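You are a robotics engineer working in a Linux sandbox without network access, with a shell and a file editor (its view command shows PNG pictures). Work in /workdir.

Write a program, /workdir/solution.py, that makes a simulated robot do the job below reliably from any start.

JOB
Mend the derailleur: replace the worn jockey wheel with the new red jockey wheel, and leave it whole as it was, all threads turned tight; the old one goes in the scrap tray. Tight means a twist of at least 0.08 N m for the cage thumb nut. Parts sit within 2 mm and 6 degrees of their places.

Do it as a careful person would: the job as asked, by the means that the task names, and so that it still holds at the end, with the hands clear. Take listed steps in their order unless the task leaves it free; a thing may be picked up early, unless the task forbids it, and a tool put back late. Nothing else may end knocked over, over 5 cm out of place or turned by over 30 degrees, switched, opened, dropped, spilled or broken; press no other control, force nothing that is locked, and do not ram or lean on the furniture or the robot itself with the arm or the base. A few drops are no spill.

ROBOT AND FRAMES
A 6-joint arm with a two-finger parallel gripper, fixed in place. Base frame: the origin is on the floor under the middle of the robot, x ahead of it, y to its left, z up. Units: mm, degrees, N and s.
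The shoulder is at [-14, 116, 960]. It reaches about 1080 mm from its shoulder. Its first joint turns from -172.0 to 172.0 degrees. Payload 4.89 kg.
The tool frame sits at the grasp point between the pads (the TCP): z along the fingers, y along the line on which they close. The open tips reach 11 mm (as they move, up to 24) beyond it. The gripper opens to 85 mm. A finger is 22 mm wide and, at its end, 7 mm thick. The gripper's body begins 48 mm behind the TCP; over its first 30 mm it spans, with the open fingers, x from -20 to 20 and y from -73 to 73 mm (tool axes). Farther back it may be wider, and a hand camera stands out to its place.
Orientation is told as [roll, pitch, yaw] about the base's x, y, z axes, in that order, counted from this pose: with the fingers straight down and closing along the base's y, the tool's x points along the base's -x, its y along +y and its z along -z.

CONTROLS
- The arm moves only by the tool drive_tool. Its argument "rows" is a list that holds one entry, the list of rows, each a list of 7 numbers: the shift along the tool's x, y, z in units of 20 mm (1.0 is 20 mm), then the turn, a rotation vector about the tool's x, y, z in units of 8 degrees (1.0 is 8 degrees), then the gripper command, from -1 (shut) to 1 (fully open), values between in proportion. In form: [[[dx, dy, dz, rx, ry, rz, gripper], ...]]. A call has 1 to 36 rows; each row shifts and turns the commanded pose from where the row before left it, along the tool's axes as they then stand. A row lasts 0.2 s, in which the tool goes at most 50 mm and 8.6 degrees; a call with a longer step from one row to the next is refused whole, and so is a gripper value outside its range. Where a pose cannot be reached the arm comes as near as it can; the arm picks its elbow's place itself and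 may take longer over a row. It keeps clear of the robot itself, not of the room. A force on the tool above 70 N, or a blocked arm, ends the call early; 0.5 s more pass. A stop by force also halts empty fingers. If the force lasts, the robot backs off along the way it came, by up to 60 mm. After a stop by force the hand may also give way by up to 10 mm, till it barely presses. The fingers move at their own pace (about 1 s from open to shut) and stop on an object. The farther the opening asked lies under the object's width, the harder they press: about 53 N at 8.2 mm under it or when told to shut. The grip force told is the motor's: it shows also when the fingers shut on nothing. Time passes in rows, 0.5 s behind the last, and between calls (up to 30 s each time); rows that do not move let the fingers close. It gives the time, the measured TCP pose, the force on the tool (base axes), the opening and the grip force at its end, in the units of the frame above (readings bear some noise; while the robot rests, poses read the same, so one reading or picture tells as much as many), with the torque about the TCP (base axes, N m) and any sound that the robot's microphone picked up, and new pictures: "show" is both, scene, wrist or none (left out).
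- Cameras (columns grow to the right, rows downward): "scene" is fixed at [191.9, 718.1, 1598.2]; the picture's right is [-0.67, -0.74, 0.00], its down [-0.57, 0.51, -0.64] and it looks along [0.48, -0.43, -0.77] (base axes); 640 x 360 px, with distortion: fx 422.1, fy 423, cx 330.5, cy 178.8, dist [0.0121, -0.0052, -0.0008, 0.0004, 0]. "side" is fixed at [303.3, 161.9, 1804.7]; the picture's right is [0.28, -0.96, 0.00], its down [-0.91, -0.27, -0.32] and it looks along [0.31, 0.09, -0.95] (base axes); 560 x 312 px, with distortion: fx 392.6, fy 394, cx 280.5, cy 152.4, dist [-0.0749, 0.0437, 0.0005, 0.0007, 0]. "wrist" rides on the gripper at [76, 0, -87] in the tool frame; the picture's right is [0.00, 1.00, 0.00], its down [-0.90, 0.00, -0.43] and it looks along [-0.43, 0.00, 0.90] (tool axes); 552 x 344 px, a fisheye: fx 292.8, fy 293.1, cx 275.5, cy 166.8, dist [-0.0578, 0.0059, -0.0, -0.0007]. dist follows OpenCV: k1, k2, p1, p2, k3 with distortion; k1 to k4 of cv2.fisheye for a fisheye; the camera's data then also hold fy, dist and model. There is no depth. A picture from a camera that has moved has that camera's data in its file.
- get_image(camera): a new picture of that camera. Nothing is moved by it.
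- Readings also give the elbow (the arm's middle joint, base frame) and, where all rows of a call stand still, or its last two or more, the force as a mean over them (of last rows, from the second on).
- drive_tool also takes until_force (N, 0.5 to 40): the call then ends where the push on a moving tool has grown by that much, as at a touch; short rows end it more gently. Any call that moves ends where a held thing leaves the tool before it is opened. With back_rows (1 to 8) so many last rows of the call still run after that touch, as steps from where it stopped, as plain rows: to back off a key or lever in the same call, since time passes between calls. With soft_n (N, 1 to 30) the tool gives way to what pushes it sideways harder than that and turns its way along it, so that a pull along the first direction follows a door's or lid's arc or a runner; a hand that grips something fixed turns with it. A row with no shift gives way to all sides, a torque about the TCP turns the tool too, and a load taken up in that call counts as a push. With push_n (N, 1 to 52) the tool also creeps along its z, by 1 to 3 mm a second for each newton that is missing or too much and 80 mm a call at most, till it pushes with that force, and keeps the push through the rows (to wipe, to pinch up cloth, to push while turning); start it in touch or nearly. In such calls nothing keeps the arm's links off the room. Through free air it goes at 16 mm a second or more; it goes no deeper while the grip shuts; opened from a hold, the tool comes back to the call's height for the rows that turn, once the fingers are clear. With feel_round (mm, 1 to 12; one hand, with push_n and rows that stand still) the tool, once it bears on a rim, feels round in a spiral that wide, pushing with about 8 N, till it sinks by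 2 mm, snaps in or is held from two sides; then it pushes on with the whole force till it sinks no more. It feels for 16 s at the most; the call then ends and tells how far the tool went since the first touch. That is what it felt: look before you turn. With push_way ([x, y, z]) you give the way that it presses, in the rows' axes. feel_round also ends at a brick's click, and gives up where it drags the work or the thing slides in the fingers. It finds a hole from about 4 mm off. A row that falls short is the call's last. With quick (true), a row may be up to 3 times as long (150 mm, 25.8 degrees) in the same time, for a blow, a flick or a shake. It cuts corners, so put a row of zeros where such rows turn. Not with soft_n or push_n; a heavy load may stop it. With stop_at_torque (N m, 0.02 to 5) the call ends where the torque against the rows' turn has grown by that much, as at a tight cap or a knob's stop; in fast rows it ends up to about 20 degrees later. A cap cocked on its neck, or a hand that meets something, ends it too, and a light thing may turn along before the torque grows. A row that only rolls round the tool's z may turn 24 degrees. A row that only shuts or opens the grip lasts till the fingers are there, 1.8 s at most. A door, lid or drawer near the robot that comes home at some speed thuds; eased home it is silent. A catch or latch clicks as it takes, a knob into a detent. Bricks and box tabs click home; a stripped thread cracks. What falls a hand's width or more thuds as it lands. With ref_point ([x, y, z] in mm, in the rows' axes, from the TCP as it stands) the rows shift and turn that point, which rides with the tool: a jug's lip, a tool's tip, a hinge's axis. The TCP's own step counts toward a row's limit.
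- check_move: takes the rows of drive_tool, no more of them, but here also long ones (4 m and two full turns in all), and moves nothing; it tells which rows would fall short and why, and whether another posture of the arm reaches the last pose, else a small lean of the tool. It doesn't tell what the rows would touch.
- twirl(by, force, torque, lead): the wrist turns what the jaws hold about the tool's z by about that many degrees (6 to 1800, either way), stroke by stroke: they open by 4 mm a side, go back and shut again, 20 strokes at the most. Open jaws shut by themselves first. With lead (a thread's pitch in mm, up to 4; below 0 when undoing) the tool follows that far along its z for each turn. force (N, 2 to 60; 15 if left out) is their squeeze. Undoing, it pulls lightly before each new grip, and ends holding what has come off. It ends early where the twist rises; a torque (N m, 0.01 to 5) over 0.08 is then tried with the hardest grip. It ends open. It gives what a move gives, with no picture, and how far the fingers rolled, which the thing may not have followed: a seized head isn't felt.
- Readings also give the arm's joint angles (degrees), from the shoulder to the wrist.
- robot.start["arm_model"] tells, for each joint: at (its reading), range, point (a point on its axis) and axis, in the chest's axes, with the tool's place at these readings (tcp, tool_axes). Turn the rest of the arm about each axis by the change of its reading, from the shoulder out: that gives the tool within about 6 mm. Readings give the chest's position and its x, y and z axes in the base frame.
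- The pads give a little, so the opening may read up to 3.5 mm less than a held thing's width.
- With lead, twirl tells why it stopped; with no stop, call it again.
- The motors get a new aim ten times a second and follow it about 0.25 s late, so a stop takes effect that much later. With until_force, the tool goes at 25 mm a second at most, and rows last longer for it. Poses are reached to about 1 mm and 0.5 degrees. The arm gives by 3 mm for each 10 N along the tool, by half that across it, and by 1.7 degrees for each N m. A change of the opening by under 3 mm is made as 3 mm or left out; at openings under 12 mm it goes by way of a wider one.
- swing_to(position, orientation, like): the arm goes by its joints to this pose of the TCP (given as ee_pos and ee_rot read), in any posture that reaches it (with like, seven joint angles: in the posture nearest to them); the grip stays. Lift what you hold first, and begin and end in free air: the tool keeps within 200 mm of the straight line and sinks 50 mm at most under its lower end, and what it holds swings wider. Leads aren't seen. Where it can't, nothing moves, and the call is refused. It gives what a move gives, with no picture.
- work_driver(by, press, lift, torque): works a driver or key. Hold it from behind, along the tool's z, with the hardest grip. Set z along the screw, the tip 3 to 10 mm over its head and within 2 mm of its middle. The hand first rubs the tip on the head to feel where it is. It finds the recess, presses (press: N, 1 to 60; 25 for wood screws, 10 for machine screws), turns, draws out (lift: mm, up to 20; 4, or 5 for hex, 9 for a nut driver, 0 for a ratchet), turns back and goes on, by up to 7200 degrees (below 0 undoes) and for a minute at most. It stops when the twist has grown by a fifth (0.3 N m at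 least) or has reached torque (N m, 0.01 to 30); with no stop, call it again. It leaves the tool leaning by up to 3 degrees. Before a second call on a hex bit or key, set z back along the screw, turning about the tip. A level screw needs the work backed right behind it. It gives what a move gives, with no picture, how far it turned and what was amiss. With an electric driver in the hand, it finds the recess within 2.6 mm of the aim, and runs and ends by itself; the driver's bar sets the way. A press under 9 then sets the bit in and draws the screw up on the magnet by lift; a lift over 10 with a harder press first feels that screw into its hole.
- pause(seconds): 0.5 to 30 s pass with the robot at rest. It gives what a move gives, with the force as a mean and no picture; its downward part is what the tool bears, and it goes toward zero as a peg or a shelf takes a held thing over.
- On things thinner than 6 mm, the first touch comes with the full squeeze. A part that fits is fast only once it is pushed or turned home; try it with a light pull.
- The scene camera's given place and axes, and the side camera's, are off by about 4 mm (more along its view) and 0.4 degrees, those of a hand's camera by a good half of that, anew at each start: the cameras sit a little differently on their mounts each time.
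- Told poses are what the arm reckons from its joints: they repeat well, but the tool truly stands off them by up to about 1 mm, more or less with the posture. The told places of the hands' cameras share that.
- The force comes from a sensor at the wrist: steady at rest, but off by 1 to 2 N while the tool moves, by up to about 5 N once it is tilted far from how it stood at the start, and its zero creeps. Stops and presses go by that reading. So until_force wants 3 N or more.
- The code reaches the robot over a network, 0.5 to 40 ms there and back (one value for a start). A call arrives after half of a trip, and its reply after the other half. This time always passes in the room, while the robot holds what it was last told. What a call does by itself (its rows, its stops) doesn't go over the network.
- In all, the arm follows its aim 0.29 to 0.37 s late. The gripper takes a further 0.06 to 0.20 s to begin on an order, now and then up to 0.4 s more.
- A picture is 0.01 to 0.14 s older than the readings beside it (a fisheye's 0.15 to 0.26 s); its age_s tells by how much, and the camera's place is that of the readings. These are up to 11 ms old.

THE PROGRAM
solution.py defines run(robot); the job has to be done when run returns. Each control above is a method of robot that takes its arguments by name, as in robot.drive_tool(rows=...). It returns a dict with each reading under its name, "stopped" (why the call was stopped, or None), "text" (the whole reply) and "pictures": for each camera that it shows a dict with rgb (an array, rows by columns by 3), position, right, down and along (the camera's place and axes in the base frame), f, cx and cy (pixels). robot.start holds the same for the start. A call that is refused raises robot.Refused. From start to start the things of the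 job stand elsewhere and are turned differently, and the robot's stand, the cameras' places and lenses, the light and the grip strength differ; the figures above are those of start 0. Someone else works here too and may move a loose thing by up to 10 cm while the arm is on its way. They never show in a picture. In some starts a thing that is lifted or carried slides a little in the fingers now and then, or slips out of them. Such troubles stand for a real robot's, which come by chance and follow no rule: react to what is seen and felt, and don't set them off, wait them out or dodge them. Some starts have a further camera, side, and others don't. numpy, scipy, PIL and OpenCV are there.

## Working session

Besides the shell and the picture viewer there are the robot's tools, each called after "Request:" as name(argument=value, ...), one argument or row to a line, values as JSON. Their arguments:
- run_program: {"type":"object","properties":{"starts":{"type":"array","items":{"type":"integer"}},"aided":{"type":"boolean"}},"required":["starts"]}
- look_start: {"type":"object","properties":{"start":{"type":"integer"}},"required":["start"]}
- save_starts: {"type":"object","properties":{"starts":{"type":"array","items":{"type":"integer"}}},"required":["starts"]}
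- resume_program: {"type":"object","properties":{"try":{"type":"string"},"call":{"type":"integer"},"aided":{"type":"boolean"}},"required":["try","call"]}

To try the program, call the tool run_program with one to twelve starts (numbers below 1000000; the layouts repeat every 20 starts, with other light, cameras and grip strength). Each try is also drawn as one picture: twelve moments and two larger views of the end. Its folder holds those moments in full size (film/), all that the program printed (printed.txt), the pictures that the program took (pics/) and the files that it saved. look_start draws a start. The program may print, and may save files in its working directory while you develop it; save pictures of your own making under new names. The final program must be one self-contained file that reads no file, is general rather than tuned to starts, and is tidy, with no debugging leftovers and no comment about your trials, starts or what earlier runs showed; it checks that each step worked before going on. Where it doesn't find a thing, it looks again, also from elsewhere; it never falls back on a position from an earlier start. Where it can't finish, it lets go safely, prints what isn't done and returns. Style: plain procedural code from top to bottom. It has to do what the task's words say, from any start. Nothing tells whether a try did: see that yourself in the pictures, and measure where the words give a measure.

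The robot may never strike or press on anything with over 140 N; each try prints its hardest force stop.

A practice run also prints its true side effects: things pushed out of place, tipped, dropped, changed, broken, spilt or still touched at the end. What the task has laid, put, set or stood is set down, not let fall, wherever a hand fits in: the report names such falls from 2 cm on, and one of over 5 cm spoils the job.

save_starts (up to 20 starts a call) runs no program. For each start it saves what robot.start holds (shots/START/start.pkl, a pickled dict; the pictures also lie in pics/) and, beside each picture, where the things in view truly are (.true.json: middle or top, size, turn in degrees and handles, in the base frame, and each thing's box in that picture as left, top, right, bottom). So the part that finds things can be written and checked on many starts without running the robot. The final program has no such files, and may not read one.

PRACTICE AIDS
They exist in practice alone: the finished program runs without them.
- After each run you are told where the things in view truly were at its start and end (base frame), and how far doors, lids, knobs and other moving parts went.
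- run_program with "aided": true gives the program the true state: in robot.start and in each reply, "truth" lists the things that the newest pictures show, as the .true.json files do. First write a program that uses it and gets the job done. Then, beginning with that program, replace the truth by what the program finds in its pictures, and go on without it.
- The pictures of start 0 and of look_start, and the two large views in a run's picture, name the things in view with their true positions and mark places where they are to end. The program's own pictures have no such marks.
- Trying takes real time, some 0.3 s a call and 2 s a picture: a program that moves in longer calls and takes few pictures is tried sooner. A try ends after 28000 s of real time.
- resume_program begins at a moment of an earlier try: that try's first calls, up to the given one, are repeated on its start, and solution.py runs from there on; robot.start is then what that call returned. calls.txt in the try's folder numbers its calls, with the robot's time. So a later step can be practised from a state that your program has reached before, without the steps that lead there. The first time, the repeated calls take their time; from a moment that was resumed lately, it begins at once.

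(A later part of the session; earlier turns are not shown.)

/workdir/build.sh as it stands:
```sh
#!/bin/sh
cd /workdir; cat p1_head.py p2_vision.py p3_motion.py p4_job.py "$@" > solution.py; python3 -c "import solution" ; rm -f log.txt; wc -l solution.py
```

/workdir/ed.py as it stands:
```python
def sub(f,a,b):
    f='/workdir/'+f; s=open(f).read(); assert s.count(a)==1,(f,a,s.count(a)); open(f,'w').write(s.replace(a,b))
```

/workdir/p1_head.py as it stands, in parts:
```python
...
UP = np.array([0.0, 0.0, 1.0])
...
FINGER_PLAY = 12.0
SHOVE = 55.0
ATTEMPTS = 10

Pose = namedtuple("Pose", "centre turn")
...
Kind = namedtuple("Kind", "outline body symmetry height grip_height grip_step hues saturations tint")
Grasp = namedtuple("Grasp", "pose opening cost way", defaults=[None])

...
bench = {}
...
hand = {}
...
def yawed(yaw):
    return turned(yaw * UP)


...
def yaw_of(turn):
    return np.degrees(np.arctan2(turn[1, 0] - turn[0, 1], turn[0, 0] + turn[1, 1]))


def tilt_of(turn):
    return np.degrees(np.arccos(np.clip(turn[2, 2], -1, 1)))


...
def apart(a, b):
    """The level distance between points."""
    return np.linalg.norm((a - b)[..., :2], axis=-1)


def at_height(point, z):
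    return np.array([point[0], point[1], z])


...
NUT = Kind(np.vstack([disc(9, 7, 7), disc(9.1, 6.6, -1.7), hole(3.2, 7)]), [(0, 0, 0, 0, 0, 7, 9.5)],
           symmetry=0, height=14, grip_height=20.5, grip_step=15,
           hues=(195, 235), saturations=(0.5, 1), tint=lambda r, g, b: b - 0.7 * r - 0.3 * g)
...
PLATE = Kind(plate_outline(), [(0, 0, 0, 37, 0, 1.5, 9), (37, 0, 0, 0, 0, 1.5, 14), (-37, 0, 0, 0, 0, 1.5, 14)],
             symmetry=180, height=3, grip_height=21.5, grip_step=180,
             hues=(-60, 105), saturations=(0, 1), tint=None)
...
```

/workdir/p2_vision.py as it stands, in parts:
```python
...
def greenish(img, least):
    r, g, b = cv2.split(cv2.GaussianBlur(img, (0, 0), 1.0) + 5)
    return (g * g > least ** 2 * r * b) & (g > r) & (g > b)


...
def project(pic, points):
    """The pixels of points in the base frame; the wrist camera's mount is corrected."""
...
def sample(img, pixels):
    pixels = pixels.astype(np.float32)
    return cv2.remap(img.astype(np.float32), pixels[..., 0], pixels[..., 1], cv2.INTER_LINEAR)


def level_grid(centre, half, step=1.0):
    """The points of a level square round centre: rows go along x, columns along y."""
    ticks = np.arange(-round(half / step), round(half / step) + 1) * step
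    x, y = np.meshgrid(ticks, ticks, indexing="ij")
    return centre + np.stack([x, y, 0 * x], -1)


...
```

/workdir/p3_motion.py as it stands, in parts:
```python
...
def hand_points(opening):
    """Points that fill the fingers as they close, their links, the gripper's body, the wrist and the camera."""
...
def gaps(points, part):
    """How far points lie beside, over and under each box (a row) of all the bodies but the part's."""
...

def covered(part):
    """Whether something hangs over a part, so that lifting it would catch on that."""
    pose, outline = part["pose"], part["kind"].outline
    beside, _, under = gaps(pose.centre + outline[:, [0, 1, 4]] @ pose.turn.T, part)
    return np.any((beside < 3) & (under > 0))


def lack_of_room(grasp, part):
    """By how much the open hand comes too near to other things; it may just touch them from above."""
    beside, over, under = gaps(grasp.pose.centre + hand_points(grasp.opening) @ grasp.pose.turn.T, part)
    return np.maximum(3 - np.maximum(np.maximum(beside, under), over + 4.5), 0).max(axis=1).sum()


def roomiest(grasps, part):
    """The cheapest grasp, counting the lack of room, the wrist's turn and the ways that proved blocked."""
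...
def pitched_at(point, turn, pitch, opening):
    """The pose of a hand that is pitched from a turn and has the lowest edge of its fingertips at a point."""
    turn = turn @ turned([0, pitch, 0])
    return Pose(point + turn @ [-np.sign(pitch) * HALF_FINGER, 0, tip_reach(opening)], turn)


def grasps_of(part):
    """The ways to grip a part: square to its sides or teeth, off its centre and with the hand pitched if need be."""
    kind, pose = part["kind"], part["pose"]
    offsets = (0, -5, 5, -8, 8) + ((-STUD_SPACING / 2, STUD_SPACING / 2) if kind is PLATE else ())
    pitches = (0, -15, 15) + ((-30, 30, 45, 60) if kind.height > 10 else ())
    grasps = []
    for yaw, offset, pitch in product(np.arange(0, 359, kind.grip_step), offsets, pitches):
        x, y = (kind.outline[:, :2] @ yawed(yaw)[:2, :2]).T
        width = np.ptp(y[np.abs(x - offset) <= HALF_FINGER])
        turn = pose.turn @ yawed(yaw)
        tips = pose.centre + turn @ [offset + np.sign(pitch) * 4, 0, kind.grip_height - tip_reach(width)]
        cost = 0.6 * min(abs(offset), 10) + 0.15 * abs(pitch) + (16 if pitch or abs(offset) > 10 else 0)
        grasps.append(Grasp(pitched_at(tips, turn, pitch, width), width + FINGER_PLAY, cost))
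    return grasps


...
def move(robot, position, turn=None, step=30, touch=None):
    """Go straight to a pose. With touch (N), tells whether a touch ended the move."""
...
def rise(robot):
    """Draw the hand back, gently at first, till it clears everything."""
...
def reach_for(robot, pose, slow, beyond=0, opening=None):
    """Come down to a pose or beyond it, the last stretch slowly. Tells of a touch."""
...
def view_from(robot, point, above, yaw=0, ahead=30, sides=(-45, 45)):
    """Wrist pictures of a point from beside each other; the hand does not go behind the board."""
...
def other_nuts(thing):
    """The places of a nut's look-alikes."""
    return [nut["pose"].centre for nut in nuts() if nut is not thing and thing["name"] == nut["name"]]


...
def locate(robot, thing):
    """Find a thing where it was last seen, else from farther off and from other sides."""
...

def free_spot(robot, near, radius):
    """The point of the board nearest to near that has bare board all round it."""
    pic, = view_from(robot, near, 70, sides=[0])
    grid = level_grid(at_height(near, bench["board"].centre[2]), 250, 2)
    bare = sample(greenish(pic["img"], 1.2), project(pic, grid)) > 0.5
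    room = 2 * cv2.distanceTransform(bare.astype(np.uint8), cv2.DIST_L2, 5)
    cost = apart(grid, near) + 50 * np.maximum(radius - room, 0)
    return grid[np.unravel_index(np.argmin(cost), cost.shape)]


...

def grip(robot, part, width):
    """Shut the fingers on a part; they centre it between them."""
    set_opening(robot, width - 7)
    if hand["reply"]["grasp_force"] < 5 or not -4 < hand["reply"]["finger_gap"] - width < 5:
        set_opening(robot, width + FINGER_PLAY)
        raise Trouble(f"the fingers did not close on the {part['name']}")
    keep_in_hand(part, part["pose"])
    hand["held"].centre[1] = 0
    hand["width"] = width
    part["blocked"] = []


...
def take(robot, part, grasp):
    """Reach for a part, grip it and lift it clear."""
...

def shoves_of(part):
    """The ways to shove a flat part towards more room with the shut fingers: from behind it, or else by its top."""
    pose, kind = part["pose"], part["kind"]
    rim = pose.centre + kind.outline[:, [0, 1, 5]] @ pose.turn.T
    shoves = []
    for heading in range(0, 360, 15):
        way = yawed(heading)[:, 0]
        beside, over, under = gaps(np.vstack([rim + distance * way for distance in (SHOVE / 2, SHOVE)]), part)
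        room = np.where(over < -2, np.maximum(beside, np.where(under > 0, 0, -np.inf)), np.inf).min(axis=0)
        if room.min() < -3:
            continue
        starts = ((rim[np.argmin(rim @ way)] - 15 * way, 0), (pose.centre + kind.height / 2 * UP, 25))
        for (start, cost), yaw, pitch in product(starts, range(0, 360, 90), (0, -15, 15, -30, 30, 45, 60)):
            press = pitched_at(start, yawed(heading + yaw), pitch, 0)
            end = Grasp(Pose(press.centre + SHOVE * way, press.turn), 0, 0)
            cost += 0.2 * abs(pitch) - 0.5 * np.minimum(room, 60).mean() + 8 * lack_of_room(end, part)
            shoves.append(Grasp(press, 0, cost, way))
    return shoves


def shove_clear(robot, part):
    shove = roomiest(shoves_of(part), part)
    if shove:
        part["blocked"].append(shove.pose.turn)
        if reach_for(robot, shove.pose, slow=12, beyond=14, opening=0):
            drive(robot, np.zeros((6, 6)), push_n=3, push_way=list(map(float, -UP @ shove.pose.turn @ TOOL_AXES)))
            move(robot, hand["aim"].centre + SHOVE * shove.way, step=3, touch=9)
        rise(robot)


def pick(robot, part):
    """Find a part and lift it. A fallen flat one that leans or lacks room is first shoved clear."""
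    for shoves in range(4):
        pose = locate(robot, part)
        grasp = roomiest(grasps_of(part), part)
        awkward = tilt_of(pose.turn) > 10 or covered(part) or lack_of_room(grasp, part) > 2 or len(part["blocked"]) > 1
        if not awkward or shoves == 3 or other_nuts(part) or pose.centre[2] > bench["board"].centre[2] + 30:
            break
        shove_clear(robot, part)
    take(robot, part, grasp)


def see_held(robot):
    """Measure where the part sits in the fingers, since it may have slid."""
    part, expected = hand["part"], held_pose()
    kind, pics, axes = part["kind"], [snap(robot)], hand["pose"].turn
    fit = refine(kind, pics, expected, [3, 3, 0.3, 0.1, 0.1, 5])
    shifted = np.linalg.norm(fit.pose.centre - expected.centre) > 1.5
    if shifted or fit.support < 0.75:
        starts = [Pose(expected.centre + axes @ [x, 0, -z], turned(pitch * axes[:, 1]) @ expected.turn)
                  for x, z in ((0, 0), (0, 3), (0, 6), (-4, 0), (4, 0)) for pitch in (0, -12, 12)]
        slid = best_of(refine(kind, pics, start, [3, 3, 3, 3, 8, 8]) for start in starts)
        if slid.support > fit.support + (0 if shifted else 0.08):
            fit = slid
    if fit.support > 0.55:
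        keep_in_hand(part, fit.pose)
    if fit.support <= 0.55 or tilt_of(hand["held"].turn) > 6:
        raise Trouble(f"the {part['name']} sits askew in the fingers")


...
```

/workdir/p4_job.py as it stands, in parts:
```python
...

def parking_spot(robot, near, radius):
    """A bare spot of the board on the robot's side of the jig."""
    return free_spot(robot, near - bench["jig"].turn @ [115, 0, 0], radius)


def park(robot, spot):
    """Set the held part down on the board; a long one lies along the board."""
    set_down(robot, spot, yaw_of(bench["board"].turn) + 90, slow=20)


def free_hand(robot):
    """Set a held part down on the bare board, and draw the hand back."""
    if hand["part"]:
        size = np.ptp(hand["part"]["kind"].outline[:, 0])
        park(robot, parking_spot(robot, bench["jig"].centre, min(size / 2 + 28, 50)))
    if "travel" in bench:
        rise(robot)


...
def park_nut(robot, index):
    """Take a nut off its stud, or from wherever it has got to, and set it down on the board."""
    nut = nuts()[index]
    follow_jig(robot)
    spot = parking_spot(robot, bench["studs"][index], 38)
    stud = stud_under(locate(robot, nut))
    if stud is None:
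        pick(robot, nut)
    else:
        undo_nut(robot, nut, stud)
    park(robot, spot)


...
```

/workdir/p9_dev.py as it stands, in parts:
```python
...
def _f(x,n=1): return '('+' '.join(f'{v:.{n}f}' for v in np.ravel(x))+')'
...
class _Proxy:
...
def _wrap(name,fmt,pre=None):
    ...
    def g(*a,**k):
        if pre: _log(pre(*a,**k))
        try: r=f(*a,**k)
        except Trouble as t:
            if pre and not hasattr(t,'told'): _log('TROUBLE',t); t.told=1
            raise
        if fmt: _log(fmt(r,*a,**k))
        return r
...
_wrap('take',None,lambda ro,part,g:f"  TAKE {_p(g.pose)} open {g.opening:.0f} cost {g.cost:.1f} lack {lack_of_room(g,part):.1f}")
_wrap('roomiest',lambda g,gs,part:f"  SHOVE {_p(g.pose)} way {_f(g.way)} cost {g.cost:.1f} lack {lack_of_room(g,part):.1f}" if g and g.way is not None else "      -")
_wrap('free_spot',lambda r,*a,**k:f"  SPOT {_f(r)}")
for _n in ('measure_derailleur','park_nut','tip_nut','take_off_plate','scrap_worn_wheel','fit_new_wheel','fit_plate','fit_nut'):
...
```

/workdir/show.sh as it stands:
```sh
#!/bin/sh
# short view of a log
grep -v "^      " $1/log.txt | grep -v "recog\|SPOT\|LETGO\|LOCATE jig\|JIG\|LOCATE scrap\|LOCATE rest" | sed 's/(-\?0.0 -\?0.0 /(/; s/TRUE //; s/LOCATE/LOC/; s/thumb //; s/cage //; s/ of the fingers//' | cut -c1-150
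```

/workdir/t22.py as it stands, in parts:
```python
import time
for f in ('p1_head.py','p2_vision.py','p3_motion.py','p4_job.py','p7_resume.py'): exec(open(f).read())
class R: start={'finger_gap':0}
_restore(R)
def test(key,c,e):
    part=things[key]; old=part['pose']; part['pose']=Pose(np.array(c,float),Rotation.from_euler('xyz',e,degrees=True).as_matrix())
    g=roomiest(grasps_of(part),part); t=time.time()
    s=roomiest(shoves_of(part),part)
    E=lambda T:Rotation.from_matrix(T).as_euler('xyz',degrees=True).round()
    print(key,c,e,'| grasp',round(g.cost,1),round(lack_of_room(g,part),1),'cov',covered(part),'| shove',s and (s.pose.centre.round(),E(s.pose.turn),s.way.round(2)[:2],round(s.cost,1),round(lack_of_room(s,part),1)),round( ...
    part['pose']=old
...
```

```bash
cd /workdir && ./build.sh p7_resume.py p9_dev.py
```

```text
1265 solution.py
```

Request:
resume_program(
  try="015_start13",
  call=208,
  aided=true,
)

```text
start 13: the program ran to its end; ended at 1084 s after 212 calls; force stops 0; side effects: none; picture: runs/017_start13/film.png
truly, at the start (base frame, mm): black jockey wheel middle [630.0, 387.0, 810.0], turned -90.0 degrees; red jockey wheel middle [625.0, 550.0, 768.0], turned -90.0 degrees; cage plate middle [630.0, 350.0, 815.0], turned -90.0 degrees; cage thumb nut middle [630.0, 387.0, 824.0], turned -90.0 degrees; cage thumb nut middle [630.0, 313.0, 824.0], turned -90.0 degrees; worn jockey wheel middle [630.0, 313.0, 810.0], turned -90.0 degrees; scrap top [635.0, 125.0, 756.0], turned -90.0 degrees
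truly, at the end (base frame, mm): black jockey wheel middle [630.0, 387.0, 810.0], turned -91.0 degrees; red jockey wheel middle [625.0, 549.0, 768.0], turned -90.0 degrees; cage plate middle [535.0, 550.0, 765.0], turned 90.0 degrees; cage thumb nut middle [506.0, 428.0, 759.0], turned -80.0 degrees; cage thumb nut middle [510.0, 307.0, 759.0], turned 80.0 degrees; worn jockey wheel middle [630.0, 312.0, 810.0], turned -88.0 degrees; scrap top [635.0, 125.0, 756.0], turned -90.0 degrees; derailleur in its jig middle [630.0, 350.0, 790.0], turned -90.0 degrees; derailleur board middle [615.0, 350.0, 754.0], turned -90.0 degrees; carton leaflet middle [939.0, 580.0, 873.0], turned -90.0 degrees
The derailleur is mended.
```

```bash
cd /workdir && ./show.sh runs/017_start13 | head -40; grep -A8 SHOVE runs/017_start13/log.txt | grep -v "pic\|refine" | cut -c1-170 | head -30
```

```text
STEP take_off_plate call 0 t 677.7
  LOC plate (569.9 386.1 762.8)(-56.0 -0.6 90.2) (570 387 763) y-90.0 t132
  SHOVE (580.8 449.5 790.0)(-30.0) way (-0.5 -0.9 0.0) cost -18.6 lack 0.0
  LOC plate (562.9 377.6 753.8)(90.0) (562 378 753) y-90.0 t180
  SHOVE (566.6 443.6 778.5)(0.0 15.0 -15.0) way (-0.3 -1.0 0.0) cost -6.9 lack 0.0
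  LOC plate (560.3 332.4 752.7)(93.3) (559 333 753) y-87.0 t180
  SHOVE (557.4 398.3 775.4)(-0.0) way (-0.0 -1.0 0.0) cost -8.3 lack 0.0
  LOC plate (558.5 286.8 753.2)(89.9) (557 287 753) y-90.0 t180
  TAKE (558.5 286.8 774.7)(89.9) open 28 cost 0.0 lack 3.0
TROUBLE something is in the fingers' way to the plate
STEP take_off_plate call 53 t 776.6
  LOC plate (558.5 287.2 752.8)(90.0) (557 287 753) y-90.0 t180
  SHOVE (562.2 353.2 777.5)(0.0 15.0 -15.0) way (-0.3 -1.0 0.0) cost -14.0 lack 0.0
  LOC plate (558.5 285.6 753.1)(89.9) (557 286 753) y-90.0 t180
  SHOVE (558.7 351.6 775.8)(-0.0) way (-0.0 -1.0 0.0) cost -13.1 lack 0.0
  LOC plate (558.0 240.1 752.9)(89.8) (557 240 753) y-90.0 t180
  TAKE (558.0 240.1 774.4)(89.8) open 28 cost 0.0 lack 0.0
TROUBLE the plate has slipped out
STEP take_off_plate call 96 t 855.1
  LOC plate (564.7 295.8 759.8)(-40.9 -0.3 89.9) (564 296 761) y-90.0 t34
  SHOVE (582.1 355.1 788.2)(45.0) way (-0.7 -0.7 0.0) cost -19.8 lack 0.0
  LOC plate (563.2 294.7 752.4)(89.9) (562 295 753) y-90.0 t0
  SHOVE (570.9 229.7 775.1)(15.0) way (-0.3 1.0 0.0) cost -9.6 lack 0.0
  LOC plate (560.8 303.6 753.8)(89.1) (560 304 753) y-91.0 t0
  SHOVE (565.3 369.5 778.5)(0.0 15.0 -15.0) way (-0.3 -1.0 0.0) cost -11.4 lack 0.0
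  LOC plate (560.8 303.5 753.3)(89.1) (560 304 753) y-91.0 t0
  TAKE (560.8 303.5 774.8)(89.1) open 28 cost 0.0 lack 4.5
TROUBLE something is in the fingers' way to the plate
STEP take_off_plate call 147 t 949.8
  LOC plate (560.9 303.5 753.5)(89.2) (560 304 753) y-91.0 t0
  SHOVE (563.8 237.4 778.2)(0.0 15.0 15.0) way (-0.3 1.0 0.0) cost -6.8 lack 0.0
  LOC plate (561.0 303.6 753.8)(89.2) (560 304 753) y-91.0 t0
  SHOVE (561.8 374.0 778.5)(0.0 -15.0 90.0) way (-0.0 -1.0 0.0) cost -7.7 lack 0.0
  LOC plate (561.4 263.5 753.2)(89.9) (560 264 753) y-90.0 t0
  TAKE (561.3 226.5 774.7)(89.9) open 40 cost 22.0 lack 0.0
  LOWER left 9.4
  LOC plate (519.1 363.9 754.1)(91.8) (517 364 759) y-90.0 t6
  TAKE (519.1 363.9 775.6)(-88.2) open 28 cost 0.0 lack 0.0
  LOWER left -2.1
END 1084.4
  SHOVE (580.8 449.5 790.0)(0.0 0.0 -30.0) way (-0.5 -0.9 0.0) cost -18.6 lack 0.0
      #5 drive  t 687.4 (581.1 449.3 868.1) (-0.2 0.2 -30.0) F (0.4 -0.4 -0.3) Tz 0.01 gap 0.0 29.8 
      #6 drive  t 688.2 (581.2 449.2 868.1) (-0.2 0.2 -29.9) F (0.4 -0.6 -0.0) Tz 0.01 gap 0.0 29.7 
      #7 drive {'until_force': 5} t 691.5 (580.8 449.4 801.4) (-0.2 0.2 -29.9) F (-0.4 -0.4 0.5) Tz 0.03 gap 0.0 29.7 
      #8 drive {'until_force': 3} t 694.8 (580.8 449.3 789.6) (-0.2 0.2 -29.9) F (-0.2 -0.9 0.0) Tz 0.02 gap 0.0 29.5 stopped in row 13: the force on the tool changed by 
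      #9 drive {'push_n': 3, 'push_way': [0.0, 0.0, 1.0]} t 696.5 (580.8 449.3 789.6) (-0.2 0.1 -30.0) F (-1.2 -1.1 3.4) Tz 0.02 gap 0.0 29.8 
      #10 drive {'until_force': 9} t 699.4 (568.3 426.4 789.7) (0.0 0.0 -29.9) F (-1.4 -2.4 2.9) Tz 0.0 gap 0.0 31.3 stopped in row 12: the force on the tool changed by a
      #11 drive {'until_force': 12} t 701.4 (568.1 427.3 813.6) (0.1 0.1 -29.9) F (0.5 -0.7 -0.1) Tz 0.0 gap 0.0 29.8 
      #12 drive  t 702.8 (568.1 427.4 867.7) (0.1 0.1 -29.9) F (-0.4 -1.0 -0.3) Tz 0.0 gap 0.0 29.6 
--
  SHOVE (566.6 443.6 778.5)(0.0 15.0 -15.0) way (-0.3 -1.0 0.0) cost -6.9 lack 0.0
      #17 drive  t 709.7 (592.7 437.0 877.3) (-0.1 15.2 -15.2) F (-0.6 -2.0 -1.1) Tz -0.04 gap 0.0 28.8 
      #18 drive  t 710.5 (592.5 436.9 878.3) (-0.1 15.2 -15.1) F (-0.7 -1.9 -1.0) Tz -0.04 gap 0.0 29.7 
      #19 drive {'until_force': 5} t 714.9 (569.3 442.7 789.8) (-0.1 15.2 -15.1) F (0.1 -1.7 -0.7) Tz -0.03 gap 0.0 29.5 
      #20 drive {'until_force': 3} t 718.2 (566.1 443.1 777.6) (-0.1 15.2 -15.1) F (-0.4 -1.6 -0.3) Tz -0.03 gap 0.0 28.6 stopped in row 14: the force on the tool changed
      #21 drive {'push_n': 3, 'push_way': [-0.25881904510252074, 0.0, 0.9659258262890682]} t 720.0 (566.1 443.1 777.6) (0.0 15.2 -15.1) F (-1.3 -1.6 2.7) Tz -0.02 gap 0.0
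      #22 drive {'until_force': 9} t 724.4 (552.5 390.8 777.8) (0.1 15.1 -15.1) F (0.3 1.1 2.0) Tz -0.02 gap 0.0 29.1 
      #23 drive {'until_force': 12} t 726.4 (558.7 388.1 801.6) (0.0 15.1 -15.1) F (-0.1 -1.3 -0.9) Tz -0.03 gap 0.0 29.1 
      #24 drive  t 728.0 (577.6 383.2 876.2) (-0.1 15.2 -15.1) F (-0.8 -1.9 -1.2) Tz -0.05 gap 0.0 29.1 
--
  SHOVE (557.4 398.3 775.4)(0.0 0.0 -0.0) way (-0.0 -1.0 0.0) cost -8.3 lack 0.0
      #33 drive  t 739.1 (558.1 398.6 869.3) (-0.2 0.3 -0.2) F (-0.2 -1.8 0.1) Tz 0.02 gap 6.3 0.4 
      #34 drive  t 739.9 (558.0 398.5 869.4) (-0.1 0.3 -0.2) F (-0.3 -1.3 0.1) Tz 0.02 gap 0.0 30.0 
      #35 drive {'until_force': 5} t 743.9 (557.5 398.4 787.0) (-0.1 0.3 -0.2) F (-0.3 -0.9 0.1) Tz 0.04 gap 0.0 30.0 
      #36 drive {'until_force': 3} t 747.2 (557.4 398.3 775.6) (-0.1 0.3 -0.2) F (-0.2 -0.4 0.0) Tz 0.02 gap 0.0 29.8 stopped in row 14: the force on the tool changed by 
      #37 drive {'push_n': 3, 'push_way': [0.0, 0.0, 1.0]} t 749.0 (557.4 398.3 775.6) (-0.1 0.2 -0.2) F (-0.6 -0.9 2.9) Tz 0.04 gap 0.0 29.8 
      #38 drive {'until_force': 9} t 753.4 (557.3 343.4 776.0) (0.0 0.2 -0.1) F (-1.2 2.1 3.2) Tz 0.05 gap 0.0 30.8 
      #39 drive {'until_force': 12} t 755.4 (557.7 343.1 800.1) (-0.1 0.3 -0.2) F (0.1 -0.6 -0.8) Tz 0.01 gap 0.0 29.6 
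      #40 drive  t 757.0 (557.3 343.0 867.1) (-0.1 0.3 -0.2) F (-0.4 -0.7 -0.3) Tz 0.0 gap 0.0 30.1 
--
```

```bash
cd /workdir && cat > e3.py <<'E'
from ed import sub
s=open('p3_motion.py').read()
a=s.index('def shoves_of'); b=s.index('def see_held')
s=s[:a]+'''def shoves_of(part):
    """The ways to shove a flat part to a place with more room, with the shut fingers set down behind it."""
    rim, shoves = rim_of(part), []
    headings = yaw_of(part["pose"].turn) + np.arange(0, 360, 90 if part["kind"] is PLATE else 15)
    for heading, stroke in product(headings, (50, 110)):
        way = yawed(heading)[:, 0]
        room = [room_round(rim + distance * way, part) for distance in np.linspace(0, stroke - 8, 5)[1:]]
        if np.min(room) < -3:
            continue
        for yaw, pitch in product(range(0, 360, 90), (0, -30, 30, 45, 60)):
            start = pitched_at(rim[np.argmin(rim @ way)] - 15 * way, yawed(heading + yaw), pitch, 0)
            end = Grasp(Pose(start.centre + stroke * way, start.turn), 0, 0)
            cost = 0.05 * stroke + 0.3 * abs(pitch) + 8 * lack_of_room(end, part) - np.minimum(room[-1], 35).mean()
            shoves.append(Grasp(start, 0, cost, stroke * way))
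    return shoves


def shove_clear(robot, part):
    """Shove a flat part if there is a way to. Tells whether there was."""
    shove = roomiest(shoves_of(part), part)
    if shove is None or lack_of_room(shove, part) > 2:
        return False
    part["blocked"].append(shove.pose.turn)
    reach_for(robot, shove.pose, slow=10, beyond=14, opening=0)
    move(robot, hand["aim"].centre + shove.stroke, step=3, touch=9)
    rise(robot)
    return True


def pick(robot, part):
    """Find a part and lift it. A fallen flat one that leans or lacks room is first shoved clear."""
    for shoves in range(4):
        pose = locate(robot, part)
        grasp = roomiest(grasps_of(part), part)
        fallen = pose.centre[2] < bench["board"].centre[2] + 30 and not other_nuts(part)
        awkward = tilt_of(pose.turn) > 25 or lack_of_room(grasp, part) > 2 or len(part["blocked"]) > 1
        if not (fallen and awkward and shoves < 3 and shove_clear(robot, part)):
            break
    take(robot, part, grasp)


'''+s[b:]
a=s.index('def covered'); b=s.index('def lack_of_room')
s=s[:a]+'''def rim_of(part):
    return part["pose"].centre + part["kind"].outline[:, [0, 1, 5]] @ part["pose"].turn.T


def room_round(points, part):
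    """How far each point lies, on the level, from whatever reaches higher than it does."""
    beside, over, under = gaps(points, part)
    return np.where(over < -2, np.where(under > 0, np.maximum(beside, 0), beside), np.inf).min(axis=0)


def shift_from_cover(part):
    """The shortest level shift that gets a part out from under what hangs over it, or None if nothing does."""
    rim = rim_of(part)
    beside, _, under = gaps(rim, part)
    if not np.any((beside < 3) & (under > 0)):
        return None
    shifts = (distance * yawed(heading)[:, 0] for distance in range(10, 90, 10) for heading in range(0, 360, 30))
    return next((shift for shift in shifts if room_round(rim + shift + 3 * UP, part).min() > 4), None)


'''+s[b:]
open('p3_motion.py','w').write(s)
sub('p3_motion.py','''    grip(robot, part, width)
    rise(robot)
''','''    grip(robot, part, width)
    shift = shift_from_cover(part)
    if shift is not None:
        move(robot, hand["aim"].centre + shift + 3 * UP, step=3, touch=9)
    rise(robot)
''')
sub('p3_motion.py','''(16 if pitch or abs(offset) > 10 else 0)
''','''(16 if pitch or abs(offset) > 10 else 0)
        cost += 50 * abs(turn[2, 1])
''')
sub('p3_motion.py','''def free_spot(robot, near, radius):
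    """The point of the board nearest to near that has bare board all round it."""
    pic, = view_from(robot, near, 70, sides=[0])
    grid = level_grid(at_height(near, bench["board"].centre[2]), 250, 2)
    bare = sample(greenish(pic["img"], 1.2), project(pic, grid)) > 0.5
    room = 2 * cv2.distanceTransform(bare.astype(np.uint8), cv2.DIST_L2, 5)
    cost = apart(grid, near) + 50 * np.maximum(radius - room, 0)
''','''def free_spot(robot, near, kind):
    """The point of the board nearest to near with bare board for a part and the fingers; the plate lies lengthwise."""
    board = bench["board"]
    pic, = view_from(robot, near, 70, sides=[0])
    grid = level_grid(at_height(near, board.centre[2]), 250, 2)
    green = greenish(pic["img"], 1.2)
    bare = np.all([sample(green, project(pic, grid + along * board.turn[:, 1])) > 0.5
                   for along in ((-30, 0, 30) if kind is PLATE else (0,))], axis=0)
    room = 2 * cv2.distanceTransform(bare.astype(np.uint8), cv2.DIST_L2, 5)
    cost = apart(grid, near) + 50 * np.maximum(min(kind.outline[:, 1].max() + 28, 48) - room, 0)
''')
sub('p4_job.py','''def parking_spot(robot, near, radius):''','''def parking_spot(robot, near, kind):''')
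sub('p4_job.py','''[115, 0, 0], radius)''','''[115, 0, 0], kind)''')
sub('p4_job.py','''        size = np.ptp(hand["part"]["kind"].outline[:, 0])
        park(robot, parking_spot(robot, bench["jig"].centre, min(size / 2 + 28, 50)))
''','''        park(robot, parking_spot(robot, bench["jig"].centre, hand["part"]["kind"]))
''')
sub('p4_job.py','''bench["studs"][index], 38)''','''bench["studs"][index], NUT)''')
sub('p1_head.py','"pose opening cost way"','"pose opening cost stroke"')
sub('p1_head.py','SHOVE = 55.0\n','')
sub('p9_dev.py','way {_f(g.way)}','by {_f(g.stroke,0)}')
sub('p9_dev.py','g.way is not None','g.stroke is not None')
sub('p9_dev.py','''_wrap('free_spot\'''','''_wrap('shift_from_cover',lambda r,*a:"      -" if r is None else f"  UNCOVER {_f(r)}")
_wrap('free_spot\'''')
sub('t22.py',"'cov',covered(part)","'cov',shift_from_cover(part)")
sub('t22.py',"s.way.round(2)","s.stroke.round()")
sub('t22.py',"def test(","things['plate']['pose']=Pose(np.array([536,550,765.]),yawed(90))\nnp.set_printoptions(legacy='1.25',precision=0,suppress=True)\ndef test(")
E
python3 e3.py; python3 t22.py | sed 's/array//g'
```

```text
plate (570.5, 386, 762) (-55, 0, 90) | grasp 63.0 3.0 cov None | shove (([595., 349., 797.]), ([ 0.,  0., -0.]), ([-50.,   0.]), -23.8, 0.0) 0.2
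plate (566.5, 386, 760.5) (-43, 0, 90) | grasp 37.1 3.5 cov None | shove (([565., 320., 786.]), ([  0., -30.,  -0.]), ([ 0., 50.]), -13.7, 0.0) 0.2
plate (555.5, 288, 753.3) (0, 0, 91) | grasp 0.0 3.0 cov None | shove (([554., 354., 776.]), ([0., 0., 1.]), ([   2., -110.]), -26.1, 0.0) 0.2
plate (561.5, 350, 753.3) (0, 0, 90) | grasp 0.0 3.0 cov None | shove (([561., 284., 776.]), ([ 0.,  0., -0.]), ([  0., 110.]), -17.4, 0.0) 0.2
plate (573, 377, 767) (0, -15, 31) | grasp 3.0 0.2 cov [-20.   0.   0.] | shove (([518., 344., 777.]), ([  0.,   0., -59.]), ([43., 26.]), -2.7, 0.0) 0.2
plate (592, 407, 766.5) (0, 0, 80) | grasp 22.0 0.0 cov None | shove (([604., 472., 789.]), ([  0.,   0., -10.]), ([ -19., -108.]), -27.1, 0.0) 0.2
plate (600, 350, 766.5) (0, 0, 90) | grasp 0.0 4.9 cov [-10.  17.   0.] | shove (([597., 284., 791.]), ([  0., -30.,  -0.]), ([  0., 110.]), -14.0, 0.0) 0.3
plate (620, 250, 760) (0, -12, 90) | grasp 4.8 2.0 cov [-17. -10.   0.] | shove (([649., 214., 775.]), ([ 0.,  0., -0.]), ([-110.,    0.]), -25.7, 0.0) 0.2
new (627, 463, 761) (-19, 5, 0) | grasp 2.0 0.1 cov None | shove (([597., 441., 791.]), ([ 0.,  0., 31.]), ([43., 26.]), -32.4, 0.0) 1.5
new (624, 448, 768.5) (-42, 0, 0) | grasp 4.8 0.0 cov None | shove (([649., 423., 802.]), ([ 0.,  0., 30.]), ([-25.,  43.]), -32.5, 0.0) 1.4
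new (600, 387, 769) (0, 0, 0) | grasp 3.0 0.0 cov [-20.   0.   0.] | shove (([572., 361., 792.]), ([ 0.,  0., 45.]), ([78., 78.]), -29.5, 0.0) 1.5
new (615, 330, 769) (0, 0, 0) | grasp 3.0 7.6 cov [-26.  15.   0.] | shove (([578., 323., 792.]), ([  0.,   0., -75.]), ([106.,  28.]), -27.7, 0.4) 1.4
new (552, 350, 756) (0, 0, 0) | grasp 0.0 0.0 cov None | shove (([551., 388., 779.]), ([ 0.,  0., -0.]), ([  -0., -110.]), -19.7, 0.0) 1.0
new (626, 550, 768) (0, 0, 0) | grasp 0.0 0.0 cov None | shove (([588., 546., 791.]), ([0., 0., 0.]), ([50.,  0.]), -32.5, 0.0) 1.5
plate (536, 550, 765) (0, 0, 90) | grasp 0.0 0.0 cov None | shove (([536., 484., 788.]), ([ 0.,  0., -0.]), ([ 0., 50.]), -32.5, 0.0) 0.2
```

```bash
cd /workdir && cat > e4.py <<'E'
from ed import sub
sub('p3_motion.py','''            end = Grasp(Pose(start.centre + stroke * way, start.turn), 0, 0)
            cost = 0.05 * stroke + 0.3 * abs(pitch) + 8 * lack_of_room(end, part) - np.minimum(room[-1], 35).mean()
''','''            cost = 0.05 * stroke + 0.3 * abs(pitch) - np.minimum(room[-1], 35).mean()
''')
sub('p3_motion.py','''    """By how much the open hand comes too near to other things; it may just touch them from above."""
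    beside, over, under = gaps(grasp.pose.centre + hand_points(grasp.opening) @ grasp.pose.turn.T, part)
''','''    """By how much the hand comes too near to other things, all along its stroke; it may just touch them from above."""
    points = grasp.pose.centre + hand_points(grasp.opening) @ grasp.pose.turn.T
    shifts = np.linspace(0, grasp.stroke, int(np.linalg.norm(grasp.stroke) / 15) + 1)
    beside, over, under = gaps(np.vstack([points + shift for shift in shifts]), part)
''')
sub('p1_head.py','defaults=[None]','defaults=[np.zeros(3)]')
sub('p9_dev.py','g.stroke is not None','g.stroke.any()')
E
python3 e4.py; python3 t22.py | sed 's/array//g' | cut -d'|' -f1,3; ./build.sh p7_resume.py p9_dev.py
```

```text
plate (570.5, 386, 762) (-55, 0, 90) | shove (([595., 349., 797.]), ([ 0.,  0., -0.]), ([-50.,   0.]), -23.8, 0.0) 0.0
plate (566.5, 386, 760.5) (-43, 0, 90) | shove (([565., 320., 786.]), ([  0., -30.,  -0.]), ([ 0., 50.]), -13.7, 0.0) 0.1
plate (555.5, 288, 753.3) (0, 0, 91) | shove (([554., 354., 776.]), ([0., 0., 1.]), ([   2., -110.]), -26.1, 0.0) 0.0
plate (561.5, 350, 753.3) (0, 0, 90) | shove (([561., 284., 776.]), ([ 0.,  0., -0.]), ([  0., 110.]), -17.4, 0.0) 0.0
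plate (573, 377, 767) (0, -15, 31) | shove (([518., 344., 777.]), ([  0.,   0., -59.]), ([43., 26.]), -2.7, 0.0) 0.3
plate (592, 407, 766.5) (0, 0, 80) | shove (([604., 472., 789.]), ([  0.,   0., -10.]), ([ -9., -49.]), -22.9, 0.0) 0.1
plate (600, 350, 766.5) (0, 0, 90) | shove (([597., 284., 791.]), ([  0., -30.,  -0.]), ([  0., 110.]), -14.0, 0.0) 0.3
plate (620, 250, 760) (0, -12, 90) | shove (([649., 214., 775.]), ([ 0.,  0., -0.]), ([-110.,    0.]), -25.7, 0.0) 0.0
new (627, 463, 761) (-19, 5, 0) | shove (([597., 441., 791.]), ([ 0.,  0., 31.]), ([43., 26.]), -32.4, 0.0) 0.2
new (624, 448, 768.5) (-42, 0, 0) | shove (([649., 423., 802.]), ([ 0.,  0., 30.]), ([-25.,  43.]), -32.5, 0.0) 0.2
new (600, 387, 769) (0, 0, 0) | shove (([591., 350., 794.]), ([  0., -30.,  -0.]), ([  0., 110.]), -20.5, 0.0) 1.0
new (615, 330, 769) (0, 0, 0) | shove (([616., 287., 790.]), ([   0.,   60., -150.]), ([-55.,  95.]), -11.1, 0.0) 3.3
new (552, 350, 756) (0, 0, 0) | shove (([551., 388., 779.]), ([ 0.,  0., -0.]), ([  -0., -110.]), -19.7, 0.0) 0.2
new (626, 550, 768) (0, 0, 0) | shove (([588., 546., 791.]), ([0., 0., 0.]), ([50.,  0.]), -32.5, 0.0) 0.2
plate (536, 550, 765) (0, 0, 90) | shove (([536., 484., 788.]), ([ 0.,  0., -0.]), ([ 0., 50.]), -32.5, 0.0) 0.0
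1284 solution.py
```

Request:
resume_program(
  try="015_start13",
  call=208,
  aided=true,
)

```text
start 13: the program ran to its end; ended at 760 s after 43 calls; force stops 0; side effects: none; picture: runs/018_start13/film.png
truly, at the start (base frame, mm): black jockey wheel middle [630.0, 387.0, 810.0], turned -90.0 degrees; red jockey wheel middle [625.0, 550.0, 768.0], turned -90.0 degrees; cage plate middle [630.0, 350.0, 815.0], turned -90.0 degrees; cage thumb nut middle [630.0, 387.0, 824.0], turned -90.0 degrees; cage thumb nut middle [630.0, 313.0, 824.0], turned -90.0 degrees; worn jockey wheel middle [630.0, 313.0, 810.0], turned -90.0 degrees; scrap top [635.0, 125.0, 756.0], turned -90.0 degrees
truly, at the end (base frame, mm): black jockey wheel middle [630.0, 387.0, 810.0], turned -91.0 degrees; red jockey wheel middle [625.0, 550.0, 768.0], turned -90.0 degrees; cage plate middle [536.0, 550.0, 765.0], turned -90.0 degrees; cage thumb nut middle [506.0, 428.0, 759.0], turned -80.0 degrees; cage thumb nut middle [510.0, 307.0, 759.0], turned 80.0 degrees; worn jockey wheel middle [630.0, 312.0, 810.0], turned -88.0 degrees; scrap top [635.0, 125.0, 756.0], turned -90.0 degrees; derailleur in its jig middle [630.0, 350.0, 790.0], turned -90.0 degrees; derailleur board middle [615.0, 350.0, 754.0], turned -90.0 degrees; carton leaflet middle [939.0, 580.0, 873.0], turned -90.0 degrees
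The derailleur is mended.
```

```bash
cd /workdir && ./show.sh runs/018_start13 | head -40
```

```text
STEP take_off_plate call 0 t 677.7
  LOC plate (570.0 386.2 762.6)(-55.7 -0.5 90.2) (570 387 763) y-90.0 t132
  SHOVE (594.2 349.1 797.2)(-0.1) by (-50 0 0) cost -24.7 lack 0.0
  LOC plate (546.6 386.6 752.8)(89.9) (545 387 753) y-90.0 t0
  SHOVE (546.4 320.6 775.5)(-0.1) by (0 50 0) cost -23.3 lack 0.0
  LOC plate (546.6 411.0 753.2)(89.9) (546 411 753) y-90.0 t0
  TAKE (546.6 411.0 774.7)(89.9) open 28 cost 0.0 lack 0.0
  LOWER left 0.4
END 760.2
```

```bash
cd /workdir; python3 mkres.py 015_start16 217 3 1 plate=622,377,767 && ./build.sh p7_resume.py p9_dev.py
```

```text
1284 solution.py
```

Request:
resume_program(
  try="015_start16",
  call=217,
  aided=true,
)

```text
start 16: the program ran to its end; ended at 849 s after 70 calls; force stops 0; side effects: none; picture: runs/019_start16/film.png
truly, at the start (base frame, mm): black jockey wheel middle [680.0, 387.0, 810.0], turned -90.0 degrees; red jockey wheel middle [675.0, 550.0, 768.0], turned -90.0 degrees; cage plate middle [680.0, 350.0, 815.0], turned -90.0 degrees; cage thumb nut middle [680.0, 387.0, 824.0], turned -90.0 degrees; cage thumb nut middle [680.0, 313.0, 824.0], turned -90.0 degrees; worn jockey wheel middle [680.0, 313.0, 810.0], turned -90.0 degrees; scrap top [685.0, 125.0, 756.0], turned -90.0 degrees; scrap tray middle [685.0, 125.0, 766.0], turned -90.0 degrees; derailleur leaflet middle [981.0, 32.0, 873.0], turned -98.0 degrees; derailleur in its jig middle [680.0, 350.0, 790.0], turned -90.0 degrees; derailleur board middle [665.0, 350.0, 754.0], turned -90.0 degrees
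truly, at the end (base frame, mm): black jockey wheel middle [680.0, 386.0, 810.0], turned -92.0 degrees; red jockey wheel middle [675.0, 549.0, 768.0], turned -90.0 degrees; cage plate middle [585.0, 550.0, 765.0], turned -90.0 degrees; cage thumb nut middle [558.0, 385.0, 759.0], turned 111.0 degrees; cage thumb nut middle [564.0, 313.0, 761.0], turned -179.0 degrees; worn jockey wheel middle [680.0, 312.0, 810.0], turned -90.0 degrees; scrap top [685.0, 125.0, 756.0], turned -90.0 degrees; derailleur in its jig middle [680.0, 350.0, 790.0], turned -90.0 degrees; derailleur board middle [665.0, 350.0, 754.0], turned -90.0 degrees; carton leaflet middle [989.0, 580.0, 873.0], turned -90.0 degrees
The derailleur is mended.
```

```bash
cd /workdir && ./show.sh $(ls -d runs/* | tail -1) | head -40
```

```text
STEP take_off_plate call 0 t 713.5
  LOC plate (622.3 377.2 767.5)(-1.8 -14.7 31.5) (623 377 767) y-148.0 t16
  TAKE (621.4 377.4 789.6)(-1.8 -14.7 31.5) open 28 cost 4.5 lack 0.0
TROUBLE the fingers did not close on the plate
STEP take_off_plate call 13 t 735.9
  LOC plate (621.5 377.8 767.0)(-13.1 -13.7 34.1) (622 378 767) y-146.0 t16
  TAKE (613.8 379.0 789.2)(-12.7 0.9 30.8) open 28 cost 29.2 lack 0.0
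  UNCOVER (0.0 20.0 0.0)
  LOWER left 1.5
  LOC plate (587.4 460.3 752.9)(90.5) (587 460 753) y-90.0 t0
  TAKE (587.4 460.3 774.4)(90.5) open 28 cost 0.0 lack 0.0
TROUBLE the plate has slipped out
STEP take_off_plate call 52 t 813.5
  LOC plate (588.3 550.0 766.0)(90.5) (588 550 765) y-89.0 t0
  TAKE (588.3 550.0 787.5)(90.5) open 28 cost 0.0 lack 0.0
  LOWER left 0.8
END 848.8
```

```bash
cd /workdir && python3 mkres.py 015_start16 417 5 1 new=673,448,768 worn=685,124,760 "first nut=564,313,761" "second nut=558,385,759" && ./build.sh p7_resume.py p9_dev.py
```

```text
1284 solution.py
```

Request:
resume_program(
  try="015_start16",
  call=417,
  aided=true,
)

```text
start 16: the program ran to its end; ended at 1088 s after 48 calls; force stops 0; side effects: none; picture: runs/020_start16/film.png
truly, at the start (base frame, mm): black jockey wheel middle [680.0, 387.0, 810.0], turned -90.0 degrees; red jockey wheel middle [675.0, 550.0, 768.0], turned -90.0 degrees; cage plate middle [680.0, 350.0, 815.0], turned -90.0 degrees; cage thumb nut middle [680.0, 387.0, 824.0], turned -90.0 degrees; cage thumb nut middle [680.0, 313.0, 824.0], turned -90.0 degrees; worn jockey wheel middle [680.0, 313.0, 810.0], turned -90.0 degrees; scrap top [685.0, 125.0, 756.0], turned -90.0 degrees; scrap tray middle [685.0, 125.0, 766.0], turned -90.0 degrees; derailleur leaflet middle [981.0, 32.0, 873.0], turned -98.0 degrees; derailleur in its jig middle [680.0, 350.0, 790.0], turned -90.0 degrees; derailleur board middle [665.0, 350.0, 754.0], turned -90.0 degrees
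truly, at the end (base frame, mm): black jockey wheel middle [683.0, 385.0, 828.0], turned -103.0 degrees; red jockey wheel middle [680.0, 312.0, 810.0], turned -123.0 degrees; cage plate middle [584.0, 550.0, 765.0], turned -90.0 degrees; cage thumb nut middle [558.0, 385.0, 759.0], turned 111.0 degrees; cage thumb nut middle [564.0, 313.0, 761.0], turned -179.0 degrees; worn jockey wheel middle [686.0, 124.0, 760.0], turned 25.0 degrees; scrap top [685.0, 125.0, 756.0], turned -90.0 degrees; derailleur in its jig middle [680.0, 350.0, 790.0], turned -90.0 degrees; derailleur board middle [665.0, 350.0, 754.0], turned -90.0 degrees; scrap tray middle [685.0, 125.0, 766.0], turned -90.0 degrees; carton leaflet middle [989.0, 580.0, 873.0], turned -90.0 degrees; derailleur leaflet middle [981.0, 32.0, 873.0], turned -98.0 degrees
The derailleur is mended.
```

```bash
cd /workdir && ./show.sh $(ls -d runs/* | tail -1) | head -40; python3 mkres.py 015_start16 360 5 1 new=677,463,761 worn=685,124,760 "first nut=564,313,761" "second nut=558,385,759" && ./build.sh p7_resume.py p9_dev.py
```

```text
STEP fit_new_wheel call 0 t 1020.6
  LOC new wheel (674.1 505.1 755.3)(11.1) (674 505 756) y-95.0 t0
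  TAKE (674.1 505.1 773.0)(-5.2) open 57 cost 0.0 lack 0.0
TROUBLE something is in the fingers' way to the new wheel
STEP fit_new_wheel call 18 t 1043.2
  LOC new wheel (673.9 505.5 756.4)(11.1) (674 505 756) y-95.0 t0
  TAKE (673.9 505.5 774.1)(27.4) open 57 cost 0.0 lack 0.0
  HELD new wheel (-0.9 0.7 -17.6)(0.0 -0.1 -16.4) world (679.8 313.6 851.2)(0.1 -0.1 -16.3) (680 313 851) y-122.0 t0
  LOWER left 21.1
  LOC new wheel (680.5 312.7 809.8)(-16.4) (680 312 810) y-123.0 t0
END 1087.5
1284 solution.py
```

Request:
resume_program(
  try="015_start16",
  call=360,
  aided=true,
)

```text
start 16: the program ran to its end; ended at 1005 s after 50 calls; force stops 0; side effects: none; picture: runs/021_start16/film.png
truly, at the start (base frame, mm): black jockey wheel middle [680.0, 387.0, 810.0], turned -90.0 degrees; red jockey wheel middle [675.0, 550.0, 768.0], turned -90.0 degrees; cage plate middle [680.0, 350.0, 815.0], turned -90.0 degrees; cage thumb nut middle [680.0, 387.0, 824.0], turned -90.0 degrees; cage thumb nut middle [680.0, 313.0, 824.0], turned -90.0 degrees; worn jockey wheel middle [680.0, 313.0, 810.0], turned -90.0 degrees; scrap top [685.0, 125.0, 756.0], turned -90.0 degrees; scrap tray middle [685.0, 125.0, 766.0], turned -90.0 degrees; derailleur leaflet middle [981.0, 32.0, 873.0], turned -98.0 degrees; derailleur in its jig middle [680.0, 350.0, 790.0], turned -90.0 degrees; derailleur board middle [665.0, 350.0, 754.0], turned -90.0 degrees
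truly, at the end (base frame, mm): black jockey wheel middle [729.0, 358.0, 776.0], turned -42.0 degrees; red jockey wheel middle [680.0, 312.0, 810.0], turned -90.0 degrees; cage plate middle [584.0, 550.0, 765.0], turned -90.0 degrees; cage thumb nut middle [558.0, 385.0, 759.0], turned 111.0 degrees; cage thumb nut middle [564.0, 313.0, 761.0], turned -179.0 degrees; worn jockey wheel middle [686.0, 251.0, 768.0], turned -91.0 degrees; scrap top [685.0, 125.0, 756.0], turned -90.0 degrees; derailleur in its jig middle [680.0, 350.0, 790.0], turned -90.0 degrees; derailleur board middle [665.0, 350.0, 754.0], turned -90.0 degrees; scrap tray middle [685.0, 125.0, 766.0], turned -90.0 degrees; carton leaflet middle [989.0, 580.0, 873.0], turned -90.0 degrees; derailleur leaflet middle [981.0, 32.0, 873.0], turned -98.0 degrees
The derailleur is mended.
```

```bash
cd /workdir && ./show.sh $(ls -d runs/* | tail -1) | head -40
```

```text
STEP fit_new_wheel call 0 t 931.8
  LOC new wheel (680.6 471.1 758.2)(-7.1) (681 470 756) y-113.0 t0
  TAKE (680.6 471.1 775.9)(74.7) open 57 cost 0.0 lack 0.0
TROUBLE the new wheel has slipped out
STEP fit_new_wheel call 18 t 961.0
  LOC new wheel (677.5 343.1 810.9)(-94.9) (677 343 810) y-168.0 t0
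  TAKE (677.5 343.1 828.6)(-62.1) open 57 cost 0.0 lack 0.0
  HELD new wheel (0.4 -0.2 -19.2)(0.0 -0.2 -32.3) world (679.8 312.3 850.9)(-0.0 -0.4 -48.8) (679 312 850) y-122.0 t0
  LOWER left 0.6
  LOC new wheel (680.1 312.5 810.4)(-16.5) (680 312 810) y-90.0 t0
END 1005.3
```

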